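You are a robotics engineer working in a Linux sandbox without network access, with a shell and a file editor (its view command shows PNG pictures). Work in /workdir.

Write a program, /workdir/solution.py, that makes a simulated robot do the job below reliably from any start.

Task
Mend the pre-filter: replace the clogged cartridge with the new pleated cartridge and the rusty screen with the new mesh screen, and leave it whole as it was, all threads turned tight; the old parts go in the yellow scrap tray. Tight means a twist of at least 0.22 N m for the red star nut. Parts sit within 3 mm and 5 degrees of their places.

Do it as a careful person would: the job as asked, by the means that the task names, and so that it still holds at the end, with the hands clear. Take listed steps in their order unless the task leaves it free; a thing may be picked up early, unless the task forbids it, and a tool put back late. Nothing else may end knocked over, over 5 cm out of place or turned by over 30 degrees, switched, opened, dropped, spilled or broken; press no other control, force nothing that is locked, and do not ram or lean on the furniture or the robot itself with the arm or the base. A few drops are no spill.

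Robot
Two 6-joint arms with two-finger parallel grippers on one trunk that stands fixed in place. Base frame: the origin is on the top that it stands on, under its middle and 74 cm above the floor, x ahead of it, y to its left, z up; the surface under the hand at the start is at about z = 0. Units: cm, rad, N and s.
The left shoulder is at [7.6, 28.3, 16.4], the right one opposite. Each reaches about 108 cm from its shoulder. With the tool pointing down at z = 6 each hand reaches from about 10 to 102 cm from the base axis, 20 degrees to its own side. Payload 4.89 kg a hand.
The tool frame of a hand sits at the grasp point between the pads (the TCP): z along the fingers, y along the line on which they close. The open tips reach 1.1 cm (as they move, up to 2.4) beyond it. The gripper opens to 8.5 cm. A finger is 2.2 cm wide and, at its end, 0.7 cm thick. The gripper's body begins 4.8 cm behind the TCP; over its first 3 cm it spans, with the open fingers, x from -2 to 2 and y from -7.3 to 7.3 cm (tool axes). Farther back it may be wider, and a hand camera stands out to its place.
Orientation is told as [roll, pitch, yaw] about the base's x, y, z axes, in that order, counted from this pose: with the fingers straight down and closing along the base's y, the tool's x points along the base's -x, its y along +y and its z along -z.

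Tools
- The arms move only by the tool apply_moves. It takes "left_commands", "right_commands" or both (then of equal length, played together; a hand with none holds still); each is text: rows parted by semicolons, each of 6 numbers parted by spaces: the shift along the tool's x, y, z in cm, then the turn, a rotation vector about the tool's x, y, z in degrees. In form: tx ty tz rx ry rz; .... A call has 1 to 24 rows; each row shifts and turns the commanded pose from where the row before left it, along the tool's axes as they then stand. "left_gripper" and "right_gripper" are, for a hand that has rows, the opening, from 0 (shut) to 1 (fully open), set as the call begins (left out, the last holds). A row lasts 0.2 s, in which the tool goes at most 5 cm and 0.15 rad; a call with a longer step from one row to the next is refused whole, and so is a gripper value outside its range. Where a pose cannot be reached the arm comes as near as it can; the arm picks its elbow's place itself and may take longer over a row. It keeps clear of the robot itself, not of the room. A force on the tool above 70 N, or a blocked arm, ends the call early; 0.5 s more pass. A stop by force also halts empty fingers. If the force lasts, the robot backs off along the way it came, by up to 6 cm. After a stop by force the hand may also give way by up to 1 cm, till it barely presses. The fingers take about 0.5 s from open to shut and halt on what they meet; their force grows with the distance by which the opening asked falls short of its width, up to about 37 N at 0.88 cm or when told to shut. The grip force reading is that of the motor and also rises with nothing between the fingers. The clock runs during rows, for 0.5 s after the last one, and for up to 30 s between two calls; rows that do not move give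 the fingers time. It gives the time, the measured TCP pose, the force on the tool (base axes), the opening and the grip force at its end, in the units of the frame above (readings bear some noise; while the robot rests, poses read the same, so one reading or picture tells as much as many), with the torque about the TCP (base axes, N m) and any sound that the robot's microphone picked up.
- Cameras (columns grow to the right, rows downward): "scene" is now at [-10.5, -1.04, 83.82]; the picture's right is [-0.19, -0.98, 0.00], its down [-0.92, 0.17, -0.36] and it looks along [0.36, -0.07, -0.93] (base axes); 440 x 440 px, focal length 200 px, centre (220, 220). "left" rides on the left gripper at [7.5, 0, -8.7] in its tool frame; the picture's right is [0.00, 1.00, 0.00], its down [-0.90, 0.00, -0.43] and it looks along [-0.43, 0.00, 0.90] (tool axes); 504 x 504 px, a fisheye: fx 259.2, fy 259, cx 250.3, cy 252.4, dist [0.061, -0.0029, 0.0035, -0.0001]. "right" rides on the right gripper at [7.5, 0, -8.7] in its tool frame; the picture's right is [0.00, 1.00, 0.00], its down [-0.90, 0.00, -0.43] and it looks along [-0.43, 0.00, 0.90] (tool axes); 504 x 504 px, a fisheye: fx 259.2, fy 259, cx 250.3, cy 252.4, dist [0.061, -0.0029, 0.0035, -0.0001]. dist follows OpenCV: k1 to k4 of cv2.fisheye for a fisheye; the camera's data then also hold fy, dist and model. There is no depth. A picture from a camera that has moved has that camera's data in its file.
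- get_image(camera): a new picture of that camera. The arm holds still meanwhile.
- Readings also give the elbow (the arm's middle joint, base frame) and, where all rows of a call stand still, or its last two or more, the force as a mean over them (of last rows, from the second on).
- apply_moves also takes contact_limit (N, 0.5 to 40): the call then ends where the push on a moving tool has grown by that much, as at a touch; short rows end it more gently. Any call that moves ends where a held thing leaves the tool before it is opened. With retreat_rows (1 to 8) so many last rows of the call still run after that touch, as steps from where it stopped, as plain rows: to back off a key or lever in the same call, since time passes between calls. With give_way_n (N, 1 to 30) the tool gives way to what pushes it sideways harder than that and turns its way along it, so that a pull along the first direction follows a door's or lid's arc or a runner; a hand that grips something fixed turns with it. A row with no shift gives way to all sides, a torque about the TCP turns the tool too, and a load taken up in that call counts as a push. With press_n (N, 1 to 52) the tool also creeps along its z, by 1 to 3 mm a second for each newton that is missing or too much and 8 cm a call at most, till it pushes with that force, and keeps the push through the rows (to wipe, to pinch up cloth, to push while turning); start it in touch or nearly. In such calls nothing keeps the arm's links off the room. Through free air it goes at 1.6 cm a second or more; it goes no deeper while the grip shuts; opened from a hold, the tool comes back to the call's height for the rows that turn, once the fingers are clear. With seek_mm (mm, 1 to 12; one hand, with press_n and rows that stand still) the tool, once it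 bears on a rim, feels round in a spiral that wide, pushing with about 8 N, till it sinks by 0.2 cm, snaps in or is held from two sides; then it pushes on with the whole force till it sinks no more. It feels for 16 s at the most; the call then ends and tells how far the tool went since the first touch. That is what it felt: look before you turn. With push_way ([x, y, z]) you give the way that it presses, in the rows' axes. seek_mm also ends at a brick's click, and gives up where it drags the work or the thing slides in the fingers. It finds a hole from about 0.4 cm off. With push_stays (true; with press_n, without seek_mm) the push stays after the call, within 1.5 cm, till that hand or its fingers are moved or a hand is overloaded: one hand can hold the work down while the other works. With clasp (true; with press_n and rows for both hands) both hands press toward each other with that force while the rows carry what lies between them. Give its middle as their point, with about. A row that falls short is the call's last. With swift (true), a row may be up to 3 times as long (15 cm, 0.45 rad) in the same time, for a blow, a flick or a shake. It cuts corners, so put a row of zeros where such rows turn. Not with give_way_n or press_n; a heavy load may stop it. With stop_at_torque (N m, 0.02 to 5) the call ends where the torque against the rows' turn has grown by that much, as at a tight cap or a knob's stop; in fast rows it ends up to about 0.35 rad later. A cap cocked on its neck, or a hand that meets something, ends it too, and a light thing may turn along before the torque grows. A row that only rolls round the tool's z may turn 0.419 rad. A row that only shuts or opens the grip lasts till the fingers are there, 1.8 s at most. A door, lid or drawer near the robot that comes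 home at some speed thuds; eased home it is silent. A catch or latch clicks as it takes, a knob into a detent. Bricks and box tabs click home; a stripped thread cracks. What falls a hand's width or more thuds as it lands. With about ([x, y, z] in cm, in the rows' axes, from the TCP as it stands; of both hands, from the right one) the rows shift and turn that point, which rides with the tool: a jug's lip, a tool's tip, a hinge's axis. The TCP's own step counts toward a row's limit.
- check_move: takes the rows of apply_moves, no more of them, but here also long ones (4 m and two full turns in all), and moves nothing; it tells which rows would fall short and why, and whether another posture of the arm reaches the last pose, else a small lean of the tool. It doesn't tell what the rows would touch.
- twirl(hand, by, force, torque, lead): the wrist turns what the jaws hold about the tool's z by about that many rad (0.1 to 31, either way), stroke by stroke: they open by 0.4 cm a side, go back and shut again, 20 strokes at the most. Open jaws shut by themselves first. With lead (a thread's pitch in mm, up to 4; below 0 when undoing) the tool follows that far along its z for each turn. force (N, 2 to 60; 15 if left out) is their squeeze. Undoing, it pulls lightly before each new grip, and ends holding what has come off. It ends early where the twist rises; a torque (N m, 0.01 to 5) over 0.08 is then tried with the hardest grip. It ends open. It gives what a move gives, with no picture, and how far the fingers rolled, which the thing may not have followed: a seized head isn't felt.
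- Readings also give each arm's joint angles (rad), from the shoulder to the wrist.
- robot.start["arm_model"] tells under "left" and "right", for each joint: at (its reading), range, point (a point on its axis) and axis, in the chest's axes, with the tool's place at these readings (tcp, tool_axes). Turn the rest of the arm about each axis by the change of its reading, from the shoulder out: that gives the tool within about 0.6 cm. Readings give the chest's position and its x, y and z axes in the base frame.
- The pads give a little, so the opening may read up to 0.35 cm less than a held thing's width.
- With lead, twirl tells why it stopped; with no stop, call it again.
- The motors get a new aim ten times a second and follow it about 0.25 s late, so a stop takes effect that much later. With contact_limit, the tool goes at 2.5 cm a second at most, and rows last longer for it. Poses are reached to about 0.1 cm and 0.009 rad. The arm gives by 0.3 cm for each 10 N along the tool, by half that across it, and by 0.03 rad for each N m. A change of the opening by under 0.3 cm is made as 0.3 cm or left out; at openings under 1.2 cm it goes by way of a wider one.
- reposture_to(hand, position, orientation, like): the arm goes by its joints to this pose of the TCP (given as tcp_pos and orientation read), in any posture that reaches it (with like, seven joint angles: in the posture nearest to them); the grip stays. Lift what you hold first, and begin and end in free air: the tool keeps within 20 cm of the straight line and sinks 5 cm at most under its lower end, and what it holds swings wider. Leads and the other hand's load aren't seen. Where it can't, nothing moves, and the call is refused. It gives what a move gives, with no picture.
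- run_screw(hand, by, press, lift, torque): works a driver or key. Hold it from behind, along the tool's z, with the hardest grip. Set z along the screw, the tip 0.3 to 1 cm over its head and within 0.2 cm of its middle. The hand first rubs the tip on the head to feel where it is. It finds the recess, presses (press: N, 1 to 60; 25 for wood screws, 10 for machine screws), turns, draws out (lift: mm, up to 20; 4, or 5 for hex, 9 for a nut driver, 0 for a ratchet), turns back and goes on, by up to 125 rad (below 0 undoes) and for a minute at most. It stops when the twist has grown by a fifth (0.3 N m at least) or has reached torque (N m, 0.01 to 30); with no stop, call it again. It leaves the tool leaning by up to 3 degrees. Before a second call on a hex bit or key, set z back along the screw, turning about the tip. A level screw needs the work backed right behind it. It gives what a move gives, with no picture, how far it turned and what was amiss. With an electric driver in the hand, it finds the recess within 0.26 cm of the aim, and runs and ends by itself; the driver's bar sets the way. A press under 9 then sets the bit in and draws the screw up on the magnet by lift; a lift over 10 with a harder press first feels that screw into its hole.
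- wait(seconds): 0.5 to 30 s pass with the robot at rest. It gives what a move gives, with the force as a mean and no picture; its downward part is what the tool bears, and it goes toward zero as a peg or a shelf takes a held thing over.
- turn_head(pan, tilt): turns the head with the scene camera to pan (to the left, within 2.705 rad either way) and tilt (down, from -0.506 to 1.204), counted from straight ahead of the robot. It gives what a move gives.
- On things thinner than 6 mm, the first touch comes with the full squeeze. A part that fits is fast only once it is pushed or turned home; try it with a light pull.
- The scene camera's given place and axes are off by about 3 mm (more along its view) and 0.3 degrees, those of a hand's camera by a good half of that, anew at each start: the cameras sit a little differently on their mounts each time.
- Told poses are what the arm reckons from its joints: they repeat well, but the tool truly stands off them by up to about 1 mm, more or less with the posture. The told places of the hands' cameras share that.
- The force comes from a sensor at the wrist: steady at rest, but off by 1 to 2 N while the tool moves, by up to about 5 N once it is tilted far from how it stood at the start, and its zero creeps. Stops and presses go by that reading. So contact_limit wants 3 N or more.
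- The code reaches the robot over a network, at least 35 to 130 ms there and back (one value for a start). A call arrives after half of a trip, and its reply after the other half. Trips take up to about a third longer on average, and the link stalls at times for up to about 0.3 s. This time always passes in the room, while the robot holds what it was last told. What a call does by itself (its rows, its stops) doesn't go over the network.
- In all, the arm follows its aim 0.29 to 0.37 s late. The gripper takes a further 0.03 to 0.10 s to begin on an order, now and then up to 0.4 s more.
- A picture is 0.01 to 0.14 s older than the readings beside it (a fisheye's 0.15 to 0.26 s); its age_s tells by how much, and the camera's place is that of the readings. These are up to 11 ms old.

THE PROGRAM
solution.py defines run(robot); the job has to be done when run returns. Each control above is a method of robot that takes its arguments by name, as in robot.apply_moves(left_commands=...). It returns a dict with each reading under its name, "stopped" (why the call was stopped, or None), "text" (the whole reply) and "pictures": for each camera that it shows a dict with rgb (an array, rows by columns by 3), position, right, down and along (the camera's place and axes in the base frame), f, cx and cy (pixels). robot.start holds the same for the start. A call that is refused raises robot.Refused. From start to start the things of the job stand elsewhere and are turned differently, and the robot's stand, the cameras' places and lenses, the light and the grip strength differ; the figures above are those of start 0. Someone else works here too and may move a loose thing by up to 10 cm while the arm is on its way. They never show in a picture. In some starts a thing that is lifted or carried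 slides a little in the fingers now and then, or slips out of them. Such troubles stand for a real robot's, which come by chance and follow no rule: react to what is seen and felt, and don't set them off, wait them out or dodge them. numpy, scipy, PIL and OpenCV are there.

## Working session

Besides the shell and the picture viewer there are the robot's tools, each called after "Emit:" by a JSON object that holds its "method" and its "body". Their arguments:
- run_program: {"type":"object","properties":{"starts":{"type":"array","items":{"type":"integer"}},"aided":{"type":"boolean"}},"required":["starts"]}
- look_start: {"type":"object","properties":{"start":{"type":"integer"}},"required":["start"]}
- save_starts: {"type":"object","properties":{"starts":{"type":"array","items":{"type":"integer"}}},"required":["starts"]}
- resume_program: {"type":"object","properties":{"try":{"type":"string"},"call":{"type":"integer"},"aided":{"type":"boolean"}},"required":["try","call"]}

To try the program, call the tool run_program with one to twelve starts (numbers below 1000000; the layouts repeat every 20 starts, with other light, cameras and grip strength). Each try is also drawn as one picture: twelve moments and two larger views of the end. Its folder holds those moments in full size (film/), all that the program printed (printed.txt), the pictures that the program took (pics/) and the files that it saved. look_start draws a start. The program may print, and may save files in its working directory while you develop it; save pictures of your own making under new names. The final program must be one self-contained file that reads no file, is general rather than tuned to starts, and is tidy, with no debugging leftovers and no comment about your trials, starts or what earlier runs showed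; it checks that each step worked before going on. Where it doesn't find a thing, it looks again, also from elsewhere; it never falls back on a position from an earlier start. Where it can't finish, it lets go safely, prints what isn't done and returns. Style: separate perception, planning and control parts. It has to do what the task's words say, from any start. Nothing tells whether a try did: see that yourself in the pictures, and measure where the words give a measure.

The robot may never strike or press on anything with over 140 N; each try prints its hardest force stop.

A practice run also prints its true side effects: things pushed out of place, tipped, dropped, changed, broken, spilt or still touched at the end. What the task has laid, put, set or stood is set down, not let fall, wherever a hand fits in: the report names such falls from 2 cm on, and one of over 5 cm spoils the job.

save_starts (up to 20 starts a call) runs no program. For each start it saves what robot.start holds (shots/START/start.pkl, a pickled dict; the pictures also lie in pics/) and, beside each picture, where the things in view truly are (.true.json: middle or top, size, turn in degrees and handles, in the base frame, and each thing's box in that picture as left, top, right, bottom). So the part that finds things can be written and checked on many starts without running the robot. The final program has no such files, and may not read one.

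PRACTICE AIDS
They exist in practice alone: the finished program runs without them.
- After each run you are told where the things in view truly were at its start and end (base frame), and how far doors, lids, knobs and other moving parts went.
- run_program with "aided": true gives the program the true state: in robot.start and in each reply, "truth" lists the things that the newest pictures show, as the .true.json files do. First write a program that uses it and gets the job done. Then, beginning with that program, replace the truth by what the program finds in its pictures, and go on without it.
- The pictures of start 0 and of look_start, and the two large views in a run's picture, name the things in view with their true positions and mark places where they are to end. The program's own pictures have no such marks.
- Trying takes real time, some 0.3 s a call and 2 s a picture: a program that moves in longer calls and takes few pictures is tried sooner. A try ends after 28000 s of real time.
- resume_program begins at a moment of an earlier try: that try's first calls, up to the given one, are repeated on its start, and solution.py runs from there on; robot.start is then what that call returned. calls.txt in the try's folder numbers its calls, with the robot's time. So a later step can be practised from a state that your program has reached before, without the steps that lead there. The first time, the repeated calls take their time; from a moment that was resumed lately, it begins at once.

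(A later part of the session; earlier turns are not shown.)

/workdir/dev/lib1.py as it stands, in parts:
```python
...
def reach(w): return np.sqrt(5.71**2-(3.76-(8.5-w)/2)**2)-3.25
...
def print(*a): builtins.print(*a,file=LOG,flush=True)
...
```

```bash
cd /workdir; ls; ls dev runs; cat dev/lib1.py; cat dev/e6.py
```

```text
dev
pics
runs
shots
solution.py
start0
v
dev:
e1.py
e2.py
e3.py
e4.py
e5.py
e6.py
e7.py
lg.sh
lib0.py
lib1.py
mont.py
sm.py

runs:
002_start0
003_start0
004_start0
005_start0
006_start1
006_start10
006_start11
006_start12
006_start2
006_start3
006_start4
006_start5
006_start6
006_start7
006_start8
006_start9
007_start11
007_start17
007_start2
007_start5
008_start1
008_start2
008_start3
008_start4
008_start5
008_start6
import numpy as np, time, pickle
from scipy.spatial.transform import Rotation as Rot
R0 = np.diag([-1., 1., -1.]); UP=np.array([0,0,1.])
def rot_of(o): return Rot.from_euler('xyz', o).as_matrix() @ R0
def tool(heading, lean=0):
    return Rot.from_euler('yz', [lean, heading], degrees=True).as_matrix() @ R0
def reach(w): return np.sqrt(5.71**2-(3.76-(8.5-w)/2)**2)-3.25
import builtins
LOG=open('log.txt','w')
def print(*a): builtins.print(*a,file=LOG,flush=True)
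np.set_printoptions(suppress=True)
class Hand:
    def __init__(s, robot, side):
        s.r, s.side = robot, side
        s.take(robot.start, True)
        Q = s.R @ R0.T
        s.heading = np.degrees(np.arctan2(-Q[0,1], Q[1,1]))
    def take(s, rep, reset):
        s.last = rep; g = lambda k: rep[s.side+'_'+k]
        s.p, s.R = np.array(g('tcp_pos')), rot_of(g('orientation'))
        s.F, s.T, s.w, s.gf, s.q = np.array(g('contact_force')), np.array(g('torque')), g('width'), g('finger_force'), np.array(g('joint angles'))
        if reset: s.pc, s.Rc = s.p.copy(), s.R.copy()
    def play(s, poses, grip=None, tag='', **kw):
        for i in range(0, len(poses), 24):
            rows=[]
            for p,R in poses[i:i+24]:
                rows.append(np.r_[s.Rc.T@(p-s.pc), np.degrees(Rot.from_matrix(s.Rc.T@R).as_rotvec())]); s.pc,s.Rc=p,R
            a = {s.side+'_commands': ';'.join(' '.join('%.4f' % v for v in r) for r in rows)}
            if grip is not None: a[s.side+'_gripper'] = min(1,grip/8.5)
            rep = s.r.apply_moves(**a, **kw)
            want=s.pc
            s.take(rep, bool(rep['stopped']) or 'press_n' in kw)
            if rep['stopped']: break
        s.show(tag+' err %s'%np.round(s.p-want,2))
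        return rep['stopped']
    def line(s, p0,R0_, p, R, step=4.5, ang=0.14):
        rv = Rot.from_matrix(R0_.T @ R).as_rotvec()
        if np.hypot(rv[0],rv[1])<1e-4 and np.linalg.norm(p-p0)<1e-6: ang=0.4
        n = max(1, int(np.ceil(max(np.linalg.norm(p-p0)/step, np.linalg.norm(rv)/ang))))
        return [(p0+(p-p0)*(i+1)/n, R0_ @ Rot.from_rotvec(rv*(i+1)/n).as_matrix()) for i in range(n)]
    def move(s, *way, grip=None, step=4.5, tag='move', **kw):
        poses=[]; p0,Q0=s.pc,s.Rc
        for p,R in way:
            p=np.array(p,float); R=Q0 if R is None else R
            poses+=s.line(p0,Q0,p,R,step); p0,Q0=p,R
        return s.play(poses, grip, tag, **kw)
    def grip(s, w): return s.play([(s.pc,s.Rc)], w, 'grip %.2f'%w)
    def show(s, tag=''):
        l = s.last; h=s.side
        print(h[0], 't%.1f'%l['time_s'], tag, 'p', l[h+'_tcp_pos'], 'o', l[h+'_orientation'], 'F', l[h+'_contact_force'], 'T', l[h+'_torque'], 'w', s.w, s.gf, 'q7', s.q[6], 'STOP ' + str(l['stopped'])[:70] if l['stopped'] else '', {k:v for k,v in l.items() if not k.startswith(('left','right','chest','head','stopped in')) and k not in('text','truth','pictures','stopped','time_s')} or '')
SHOTS=[]
def snap(robot, cam, tag, key=''):
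    r = robot.get_image(camera=cam)
    SHOTS.append(dict(tag=tag, cam=cam, pic=r['pictures'][cam], truth=r.get('truth'), read={k:v for k,v in r.items() if k.startswith(('left','right'))}))
    tr={t['name']:t for t in r.get('truth',[])}
    if key: print('  TRUTH',tag, [(n, t.get('centre'), t['yaw'], t.get('tilt')) for n,t in tr.items() if any(k in n for k in key.split())])
    return tr
STROKE=6/7*360
def V(*a): return np.array(a,float)
def spin(L,h0,h1,dz,**kw):
    n=int(np.ceil(abs(h1-h0)/kw.pop('rate',22))); p=L.pc.copy()
    return L.play([(p+UP*dz*(i+1)/n,tool(h0+(h1-h0)*(i+1)/n)) for i in range(n)],tag='spin',**kw)
def run(robot):
    try: job(robot)
    finally: pickle.dump(SHOTS, open('shots.pkl','wb'))
def job(robot):
    t0=time.time()
    L,R=Hand(robot,'left'),Hand(robot,'right')
    R.move(([R.p[0],R.p[1],42],None),([38,-50,42],tool(0)))
    L.move(([L.p[0],L.p[1],38],None),([26,14,36],tool(0)))
    tr=snap(robot,'left','survey'); tr.update(snap(robot,'scene','scene'))
    c=V(*tr['red star nut']['centre']); A=V(c[0],c[1],0)
    def at(P,z): return V(P[0],P[1],z)
    def tcp(cross,Q): return cross-0.24*Q[:,2]
    Q=tool(0,40)
    L.move((tcp(at(A,24),Q),Q)); snap(robot,'left','nut top')
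    L.move((at(A,24),tool(0)),(at(A,24),tool(-100))); snap(robot,'left','nut hover')
    HA=-205; HB=HA+STROKE
    spin(L,-100,HA,0); snap(robot,'left','nut hover')
    L.move((at(A,18.95),None),grip=5.2,step=3)
    for k in range(12):
        L.grip(0)
        if k==0: snap(robot,'left','nut grip')
        spin(L,HA,HB,0.107)
        if k>=5:
            z=L.pc.copy()
            if not L.move((z+UP*0.6,None),contact_limit=5,step=0.2,tag='pull'): break
            L.move((z,None))
        L.grip(5.2); spin(L,HB,HA,0)
    snap(robot,'left','nut held','nut')
    L.move((at(A,23),None)); spin(L,HB,0,0); snap(robot,'left','nut held','nut')
    park={'nut':V(31,c[1]-7,0),'collar':V(31,c[1]-14,0),'dome':V(31,c[1]-25,0)}
    def down(P,z,grip,top):
        L.move((at(P,z+1.2),None)); L.move((at(P,z-0.8),None),contact_limit=4,step=0.3,tag='touch'); L.grip(grip)
        L.move((at(P,z+7),None)); 
    L.move((at(park['nut'],23),None)); down(park['nut'],2.6,5.5,23); snap(robot,'left','nut parked','nut')
    L.move((at(park['nut'],24),None),(at(A,24),None),grip=4.4); snap(robot,'left','collar hover','collar')
    L.move((at(A,17.9),None),step=3); snap(robot,'left','collar pre'); L.grip(0); snap(robot,'left','collar grip','collar')
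    L.move((at(A,22),None),step=2); snap(robot,'left','collar held','collar')
    L.move((at(park['collar'],22),None)); down(park['collar'],2.6,4.4,23); snap(robot,'left','collar parked','collar')
    L.move((at(park['collar'],24),None),(at(A,24),None),grip=7.5); snap(robot,'left','dome hover','dome')
    L.move((at(A,14.3),None),step=3); snap(robot,'left','dome pre'); L.grip(0); snap(robot,'left','dome grip','dome')
    L.move((at(A,18),None),step=0.5,contact_limit=25); L.move((at(A,29),None),step=2); snap(robot,'left','dome held','dome screen cartridge')
    L.move((at(park['dome'],29),None)); snap(robot,'left','dome held','dome'); down(park['dome'],9.7,7.5,29); snap(robot,'left','dome parked','dome'); snap(robot,'scene','parked')
    L.move((at(park['dome'],26),None)); snap(robot,'left','dome parked')
    T=V(*tr['scrap tray']['top'])
    for name,top,hgt,sink,dia,spot in (('rusty screen',14.6,4.5,1.3,4.0,T+V(-3.5,0,0)),('clogged cartridge',10.1,5.5,1.6,4.4,T+V(3.5,0,0))):
        Q=tool(0,40); z=top-sink
        L.move((tcp(at(A,26),Q),Q),(tcp(at(A,20.5),Q),Q),grip=dia+2); snap(robot,'left',name+' hover',name)
        L.move((tcp(at(A,z),Q),Q),contact_limit=8,step=0.5); snap(robot,'left',name+' pre',name)
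        L.grip(0); snap(robot,'left',name+' grip',name)
        L.move((tcp(at(A,18.7+hgt-sink),Q),Q),contact_limit=25,step=1); snap(robot,'left',name+' held',name)
        Q=tool(60,40)
        L.move((tcp(at(A,26),Q),tool(0,40)),(tcp(at(spot,26),Q),Q)); snap(robot,'left',name+' over tray',name)
        z=1+hgt-sink
        L.move((tcp(at(spot,z+1.2),Q),Q)); L.move((tcp(at(spot,z-0.8),Q),Q),contact_limit=4,step=0.3,tag='touch'); L.grip(dia+1.6)
        L.move((tcp(at(spot,26),Q),Q)); snap(robot,'left',name+' in tray',name)
    Q=tool(0,40)
    L.move((tcp(at(A,26),Q),Q),(tcp(at(A,20.5),Q),Q)); snap(robot,'left','rod')
    for name,top,hgt,sink,dia in (('pleated cartridge',10.1,5.5,1.6,4.4),('mesh screen',14.6,4.5,1.3,4.0)):
        c=V(*tr[name]['centre']); tilt=tr[name]['tilt']
        head=-40 if c[1]>16 and c[0]<20 else 0
        Al=Rot.from_euler('y',tilt,degrees=True).as_matrix(); Q=Al@tool(head,40); ax=Al@UP
        cross=c+ax*(hgt/2-sink)
        L.move((at(L.pc,26),None),(tcp(at(c,26),Q),tool(head,40)),(tcp(at(c,12),Q),tool(head,40)),grip=dia+2.2); tr.update(snap(robot,'left',name+' hover',name))
        L.move((tcp(cross+ax*4,Q),Q),(tcp(cross,Q),Q),step=2.5); snap(robot,'left',name+' pre',name)
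        L.grip(0); snap(robot,'left',name+' grip',name)
        Q=tool(0,40); z=18.5+hgt-sink
        L.move((L.pc+UP*3,None),(at(L.pc,26),tool(head,40)),(tcp(at(A,26),Q),Q),(tcp(at(A,z),Q),Q)); snap(robot,'left',name+' over rod',name)
        st=L.move((tcp(at(A,z-2.2),Q),Q),contact_limit=4,step=0.2,tag='enter'); snap(robot,'left',name+' entered',name)
        if st:
            L.play([(L.pc,L.Rc)]*2,tag='seek',press_n=8,seek_mm=5,push_way=list(L.Rc.T@-UP)); snap(robot,'left',name+' sought',name)
        L.move((tcp(at(A,top-sink-0.8),Q),Q),contact_limit=8,step=0.5,tag='slide'); snap(robot,'left',name+' seated',name)
        L.grip(dia+1.8); L.move((tcp(at(A,20.5),Q),Q),step=3); snap(robot,'left',name+' left',name)
    for name,full,z0,zs,w in (('dome','clear sight dome',9.7,14.3,7.5),('collar','black sealing collar',2.6,17.9,4.4),('nut','red star nut',2.6,18.9,5.5)):
        P=park[name]
        L.move((at(L.pc,26),None),(at(P,26),tool(0)),(at(P,z0+7),None),grip=w); tr.update(snap(robot,'left',name+' hover2',name))
        c=V(*tr[full]['centre'])
        L.move((at(c,z0),None),step=3); snap(robot,'left',name+' pre2'); L.grip(0); snap(robot,'left',name+' grip2',name)
        zt=29 if name=='dome' else 23
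        L.move((at(c,zt),None),(at(A,zt),None)); snap(robot,'left',name+' over rod',name)
        if name=='nut': spin(L,0,HB,0)
        if name!='dome': L.move((at(A,20.8),None))
        st=L.move((at(A,zs-0.6),None),contact_limit=5,step=0.5 if name=='dome' else 0.2,tag='slide'); snap(robot,'left',name+' seated',name)
        if L.p[2]>zs+(1.0 if name=='nut' else 0.3):
            L.play([(L.pc,L.Rc)]*2,tag='seek',press_n=8,seek_mm=5); snap(robot,'left',name+' sought',name)
        if name!='nut':
            L.grip(w); L.move((at(A,24),None),step=3); snap(robot,'left',name+' left',name)
    L.move((L.pc-UP*0.15,None))
    for k in range(12):
        st=spin(L,HB,HA,-0.107,stop_at_torque=0.12); snap(robot,'left','screwing','nut')
        if st: break
        L.grip(5.2); spin(L,HA,HB,0); L.grip(0)
    for k in range(3):
        Qc=L.Rc@R0.T; hd=np.degrees(np.arctan2(-Qc[0,1],Qc[1,1]))
        print('hd',hd)
        L.play([(L.pc,L.Rc)]*3,tag='hold')
        if abs(L.T[2])>0.28: break
        L.play([(L.pc,L.Rc@Rot.from_euler('z',1.0*(i+1),degrees=True).as_matrix()) for i in range(12)],tag='tight',stop_at_torque=max(0.05,0.3-abs(L.T[2])))
    L.grip(5.5); L.move((at(A,26),None)); snap(robot,'left','end','nut collar dome screen cartridge')
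    print('real',time.time()-t0)
```

```bash
cd /workdir; cat dev/e7.py; cat runs/008_start1/log.txt | head -50; cat dev/sm.py; cat dev/mont.py; cat dev/lg.sh
```

```text
def chk(L, poses):
    p0, Q0 = L.pc, L.Rc; rows=[]
    for p, R in poses:
        p=np.array(p,float)
        rows.append(np.r_[Q0.T@(p-p0), np.degrees(Rot.from_matrix(Q0.T@R).as_rotvec())]); p0,Q0=p,R
    return L.r.check_move(**{L.side+'_commands': ';'.join(' '.join('%.3f'%v for v in r) for r in rows)})['text']
def run(robot):
    L,R=Hand(robot,'left'),Hand(robot,'right')
    which={46.25:0,47.82:1,55.79:2,44.95:3,45.76:4,49.75:5}[robot.start['left_tcp_pos'][0]]
    if which==0:
        R.move(([30,-14,30],tool(0,0))); L.move(([30,10,38],tool(0)),([30,2,30],tool(-90,-45)))
        snap(robot,'left','grip side'); R.move(([30,-14,30],tool(90,0)),grip=6); snap(robot,'left','grip front'); L.move(([30,20,40],tool(0,0)))
    R.move(([R.p[0],R.p[1],44],None),([45,-50,44],tool(-30)),([20,-78,44],tool(-80)))
    print(R.q)
    if which==0:
        snap(robot,'scene','s'); robot.turn_head(pan=-1.3,tilt=0.6); snap(robot,'scene','right side'); robot.turn_head(pan=0,tilt=1.204); snap(robot,'scene','s')
    L.move(([L.p[0],L.p[1],38],None),([26,8,30],tool(-40)))
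    pts=[(x,y,4.5,40) for x in (4,9,14,19,25,32) for y in (5,11,17,23,29,34)]+[(17,y,8.6,40) for y in (5.5,.5,-4.5)]+[(x,y,4.5,40) for x in (13,21) for y in (-14,-19,-24)]+[(x,y,2.6,0) for x in (9,17,25,32) for y in (-34,-24,-12,10,18,26)]
    out=[]
    for P in pts[which::6]:
        for hd in range(-220,141,20 if P[3] else 45):
            t=chk(L,[([26,8,30],tool((hd-40)/2,0)),([26,8,30],tool(hd,P[3])),((P[0],P[1],26),tool(hd,P[3])),(P[:3],tool(hd,P[3]))])
            out.append((P,hd,t))
    pickle.dump(dict(out=out,q=L.q,qr=R.q,model=robot.start['arm_model']),open('reach.pkl','wb'))
    pickle.dump(SHOTS, open('shots.pkl','wb'))
r t1.9 move err [ 0.03 -0.09  0.  ] p [30.03, -14.09, 30.0] o [0.002, -0.002, 0.0] F [0.5, 0.3, 0.1] T [-0.03, 0.08, 0.0] w 8.52 0.1 q7 0.487  
l t8.3 move err [ 0.09 -0.05  0.01] p [30.09, 1.95, 30.01] o [0.0, -0.787, -1.569] F [0.7, 1.3, -1.0] T [-0.26, 0.07, -0.12] w 8.52 0.0 q7 -1.096  
r t10.0 move err [ 0.07 -0.05 -0.01] p [30.07, -14.05, 29.99] o [0.002, 0.0, 1.571] F [0.0, -0.2, 0.0] T [0.03, 0.02, 0.0] w 6.04 0.0 q7 -1.084  
l t13.4 move err [ 0.   -0.09 -0.01] p [30.0, 19.91, 39.99] o [0.002, 0.0, -0.002] F [0.1, 0.1, -0.2] T [-0.02, -0.02, 0.01] w 8.52 0.0 q7 0.321  
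r t20.7 move err [-0.04 -0.01 -0.04] p [19.96, -78.01, 43.96] o [0.005, 0.002, -1.398] F [0.8, -0.1, -0.4] T [0.0, 0.13, -0.01] w 6.04 0.1 q7 -0.161  
[-1.557 -0.272  0.     1.562  1.286  1.567 -0.161]
l t26.9 move err [-0.01 -0.09 -0.1 ] p [25.99, 7.91, 29.9] o [0.002, 0.003, -0.696] F [0.2, 1.3, -0.5] T [-0.21, 0.02, 0.01] w 8.52 0.0 q7 -0.002  
import sys, pickle
from PIL import Image, ImageDraw
# sm.py run cols size crop idx...
S=pickle.load(open(f'/workdir/runs/{sys.argv[1]}/shots.pkl','rb'))
cols,size=int(sys.argv[2]),int(sys.argv[3]); crop=tuple(int(v) for v in sys.argv[4].split(','))
idx=[int(v) for v in sys.argv[5:]]
h=int(size*(crop[3]-crop[1])/(crop[2]-crop[0]))
W=Image.new('RGB',(cols*size,((len(idx)+cols-1)//cols)*h))
for k,i in enumerate(idx):
    im=Image.fromarray(S[i]['pic']['rgb']).crop(crop).resize((size,h),Image.LANCZOS)
    ImageDraw.Draw(im).text((3,3),'%d %s'%(i,S[i]['tag']),fill=(255,255,0)); W.paste(im,((k%cols)*size,(k//cols)*h))
W.save('/workdir/v/a.png')
import sys
from PIL import Image, ImageDraw
# usage: mont.py out cols size file[:l,t,r,b] ...
out, cols, size = sys.argv[1], int(sys.argv[2]), int(sys.argv[3])
fs = sys.argv[4:]
rows = (len(fs)+cols-1)//cols
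W = Image.new('RGB', (cols*size, rows*size))
for i, f in enumerate(fs):
    n = f.split(':'); im = Image.open(n[0]).convert('RGB')
    if len(n) > 1: im = im.crop(tuple(int(v) for v in n[1].split(',')))
    s = size/max(im.size); im = im.resize((int(im.size[0]*s), int(im.size[1]*s)), Image.LANCZOS)
    ImageDraw.Draw(im).text((3, 3), n[0].split('/')[-1], fill=(255, 255, 0))
    W.paste(im, ((i % cols)*size, (i//cols)*size))
W.save(out)
#!/bin/bash
# compact log view: lg.sh run from to
sed -n "$2,$3p" /workdir/runs/$1/log.txt | sed -e 's/ o \[[^]]*\]//' -e 's/, /,/g' -e 's/  */ /g' -e 's/STOP stopped in row \([0-9]*\) (left hand): /STOP\1 /' | cut -c1-${4:-170}
```

```bash
cd /workdir; python dev/sm.py 008_start1 3 500 0,0,504,504 0 1 2 3 4; python - <<'E'
import pickle,re,collections
out=[]
for i in range(1,7):
    d=pickle.load(open(f'runs/008_start{i}/reach.pkl','rb')); out+=d['out']
print(d['model']['left']); print(d['q'],d['qr'])
g=collections.defaultdict(list)
for P,h,t in out: g[P].append((h,t))
kinds=collections.Counter(re.sub(r'[-\d.]+','#',t)[:200] for P,h,t in out)
for k,v in kinds.most_common(20): print(v,k)
for P in sorted(g,key=lambda P:(P[3],P[2],P[0],P[1])):
    s=''
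    for h,t in g[P]:
        m=re.search(r'row (\d)',t) if 'fall short' in t else None
        s+=m.group(1) if m else '.'
    print(P,s)
E
```

```text
{'at': [-0.10542, -0.15568, 0.00017, 1.7462, 1.58982, 1.57062, -0.10524], 'range': [[-2.96706, 2.96706], [-1.65806, 1.95477], [0.0, 0.0], [0.03491, 2.86234], [-1.15192, 4.76475], [-2.96706, 2.96706], [-3.05433, 3.05433]], 'point': [[6.0, 42.0, 0.0], [7.45, 28.28, 0.0], [7.45, 28.28, 0.0], [-0.48, 40.61, 41.99], [38.49, 44.74, 41.22], [39.83, 32.11, 41.22], [49.77, 33.16, 31.21]], 'axis': [[0.0, 0.0, -1.0], [-0.1053, 0.9944, 0.0], [0.0, 0.0, 0.0], [-0.1053, 0.9944, 0.0], [0.1053, -0.9944, 0.0], [0.9944, 0.1053, -0.0006], [0.0006, 0.0002, 1.0]], 'slides': [False, False, False, False, False, False, False], 'tcp': [49.76, 33.16, 17.01], 'tool_axes': [[-1.0, -0.0003, 0.0006], [-0.0003, 1.0, -0.0002], [-0.0006, -0.0002, -1.0]]}
[ 0.693 -0.286  0.     1.936  1.651  1.571 -0.003] [-1.555 -0.272  0.     1.564  1.29   1.571 -0.157]
488 every row is in reach
127 left hand would fall short: row # (row #: the arm would meet the robot's body; short by # cm and # rad; no clear posture reaches the last pose from here; it does with the tool turned by [#, #, #] rad 
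58 left hand would fall short: row #, # (row #: the arm would meet the robot's body; short by # cm and # rad; no clear posture reaches the last pose from here)
49 left hand would fall short: row # (row #: the arm would meet the robot's body; short by # cm and # rad; another posture of the arm reaches the last pose)
44 left hand would fall short: row #, #, # (row #: joint # at its end (# is at the shoulder); short by # cm and # rad; another posture of the arm reaches the last pose)
34 left hand would fall short: row #, #, # (row #: joint # at its end (# is at the shoulder); short by # cm and # rad; no clear posture reaches the last pose from here; it does with the tool turned by [#
32 left hand would fall short: row #, # (row #: the arm would meet the other arm; short by # cm and # rad; another posture of the arm reaches the last pose)
32 left hand would fall short: row #, # (row #: the arm would meet the other arm; short by # cm and # rad; no clear posture reaches the last pose from here; it does with the tool turned by [#, #, #] rad 
31 left hand would fall short: row # (row #: the arm would meet the robot's body; short by # cm and # rad; no clear posture reaches the last pose from here)
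26 left hand would fall short: row #, #, # (row #: joint # at its end (# is at the shoulder); short by # cm and # rad; no clear posture reaches the last pose from here)
26 left hand would fall short: row #, # (row #: joint # at its end (# is at the shoulder); short by # cm and # rad; no clear posture reaches the last pose from here; it does with the tool turned by [#, #
25 left hand would fall short: row #, # (row #: the arm would meet the robot's body; short by # cm and # rad; no clear posture reaches the last pose from here; it does with the tool turned by [#, #, #] r
17 left hand would fall short: row #, # (row #: the arm can't take that pose from this posture; short by # cm and # rad; no clear posture reaches the last pose from here)
16 left hand would fall short: row # (row #: joint # at its end (# is at the shoulder); short by # cm and # rad; another posture of the arm reaches the last pose)
16 left hand would fall short: row #, # (row #: joint # at its end (# is at the shoulder); short by # cm and # rad; another posture of the arm reaches the last pose)
15 left hand would fall short: row #, # (row #: the arm would meet the other arm; short by # cm and # rad; no clear posture reaches the last pose from here)
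14 left hand would fall short: row # (row #: the arm would meet the other arm; short by # cm and # rad; another posture of the arm reaches the last pose)
13 left hand would fall short: row #, # (row #: the arm can't take that pose from this posture; short by # cm and # rad; no clear posture reaches the last pose from here; it does with the tool turned by 
6 left hand would fall short: row #, # (row #: joint # at its end (# is at the shoulder); short by # cm and # rad; no clear posture reaches the last pose from here)
2 left hand would fall short: row #, # (row #: the arm would meet the robot's body; short by # cm and # rad; another posture of the arm reaches the last pose)
(9, -34, 2.6, 0) 233333332
(9, -24, 2.6, 0) 233333332
(9, -12, 2.6, 0) 2.......2
(9, 10, 2.6, 0) 2.......2
(9, 18, 2.6, 0) 244444442
(9, 26, 2.6, 0) 244444442
(17, -34, 2.6, 0) 233333332
(17, -24, 2.6, 0) 233333332
(17, -12, 2.6, 0) 2.......2
(17, 10, 2.6, 0) 2.......2
(17, 18, 2.6, 0) 2.......2
(17, 26, 2.6, 0) 244444442
(25, -34, 2.6, 0) 233333332
(25, -24, 2.6, 0) 233333332
(25, -12, 2.6, 0) 2.......2
(25, 10, 2.6, 0) 2.......2
(25, 18, 2.6, 0) 2.......2
(25, 26, 2.6, 0) 244444442
(32, -34, 2.6, 0) 233333332
(32, -24, 2.6, 0) 233333332
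(32, -12, 2.6, 0) 2.......2
(32, 10, 2.6, 0) 2.......2
(32, 18, 2.6, 0) 2.......2
(32, 26, 2.6, 0) 2.......2
(4, 5, 4.5, 40) 2333333444444.44432
(4, 11, 4.5, 40) 2..3334.4....444432
(4, 17, 4.5, 40) 24..334.....4433332
(4, 23, 4.5, 40) 244.......433333332
(4, 29, 4.5, 40) 24444..444333333332
(4, 34, 4.5, 40) 2333444433333333332
(9, 5, 4.5, 40) 2433344444....44432
(9, 11, 4.5, 40) 2..334........44432
(9, 17, 4.5, 40) 24..44......4443332
(9, 23, 4.5, 40) 244........43333332
(9, 29, 4.5, 40) 244444..44443333332
(9, 34, 4.5, 40) 2343344444333333332
(13, -24, 4.5, 40) 2...3333333......32
(13, -19, 4.5, 40) 23..3333333......32
(13, -14, 4.5, 40) 233..33333.......32
(14, 5, 4.5, 40) 2.444..........4442
(14, 11, 4.5, 40) 24.44.........44442
(14, 17, 4.5, 40) 244..........444332
(14, 23, 4.5, 40) 2444........4333332
(14, 29, 4.5, 40) 23444.....444333332
(14, 34, 4.5, 40) 2334444444443333332
(19, 5, 4.5, 40) 2..............4442
(19, 11, 4.5, 40) 24.............4442
(19, 17, 4.5, 40) 244...........44432
(19, 23, 4.5, 40) 2344.........443332
(19, 29, 4.5, 40) 23444.......4433332
(19, 34, 4.5, 40) 2334444.....4433332
(21, -24, 4.5, 40) 2..33333334......32
(21, -19, 4.5, 40) 2...333333.......32
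(21, -14, 4.5, 40) 244..3333........32
(25, 5, 4.5, 40) 2...............442
(25, 11, 4.5, 40) 24..............442
(25, 17, 4.5, 40) 244............4442
(25, 23, 4.5, 40) 2344...........4332
(25, 29, 4.5, 40) 23344.........44332
(25, 34, 4.5, 40) 233444........43332
(32, 5, 4.5, 40) 2.................2
(32, 11, 4.5, 40) 2................42
(32, 17, 4.5, 40) 23..............442
(32, 23, 4.5, 40) 2344............442
(32, 29, 4.5, 40) 23344...........432
(32, 34, 4.5, 40) 23344...........432
(17, -4.5, 8.6, 40) 2444.............32
(17, 0.5, 8.6, 40) 2.44..............2
(17, 5.5, 8.6, 40) 2..4...........4442
```

View /workdir/v/a.png

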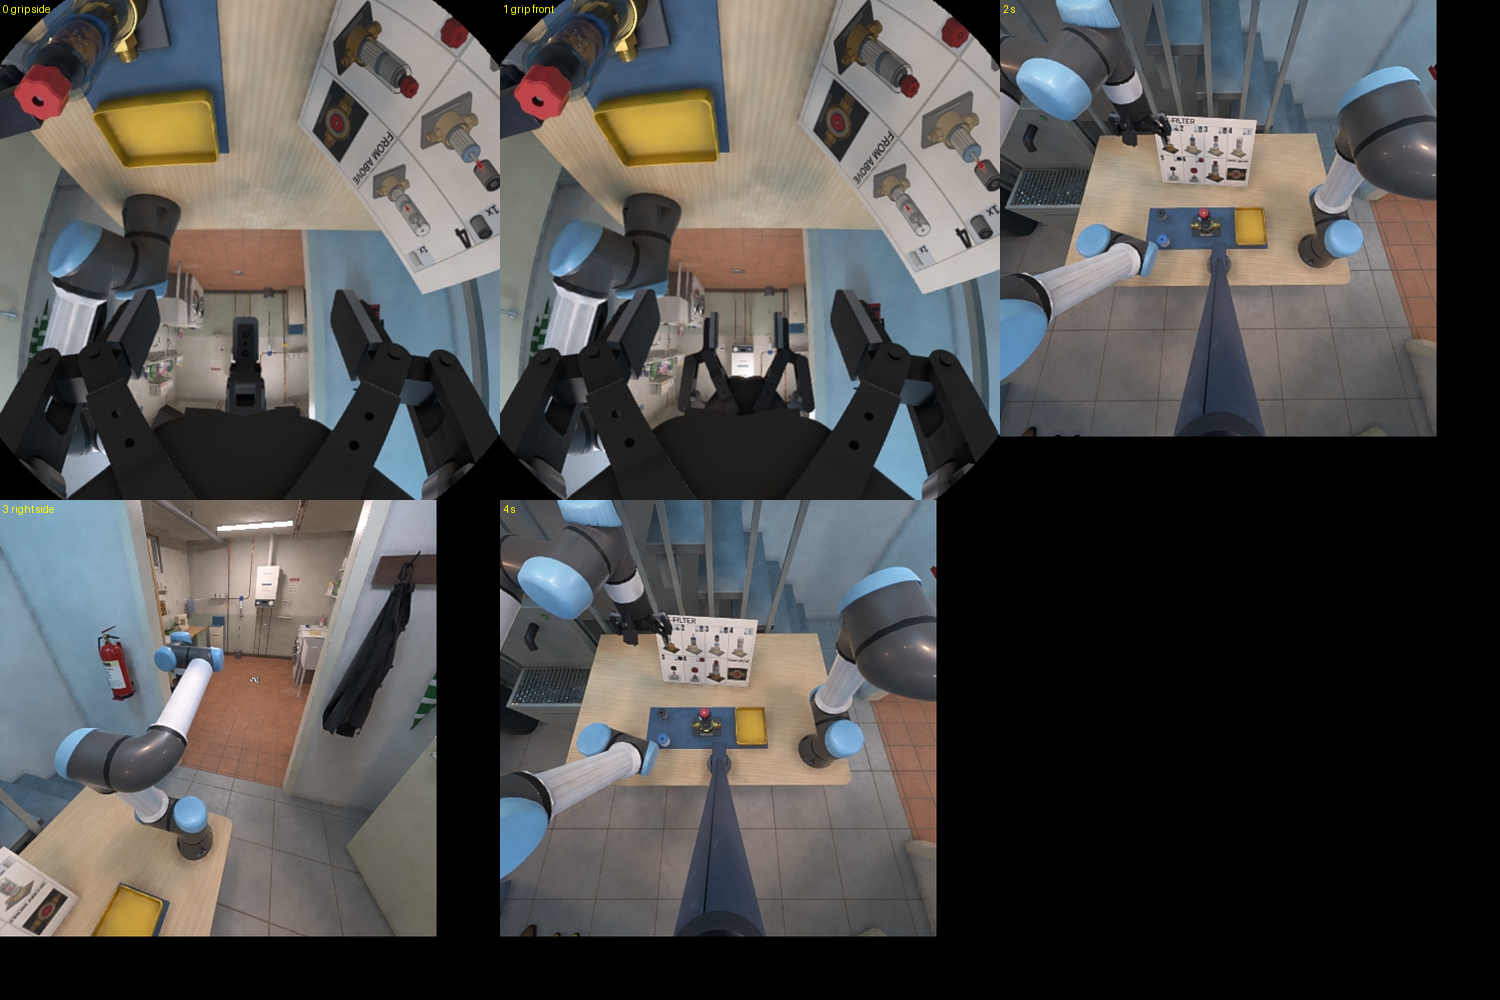

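```bash
cd /workdir; python dev/sm.py 007_start11 4 400 92,100,412,420 2 3 5 8 9 12 13 14 17 20 21 22 28 34 35 36 && cp v/a.png v/b.png; python dev/sm.py 007_start11 4 400 92,100,412,420 42 43 44 45 46 48 50 51 53 54 57 58 60 64 67 68
```

```text
(no output)
```

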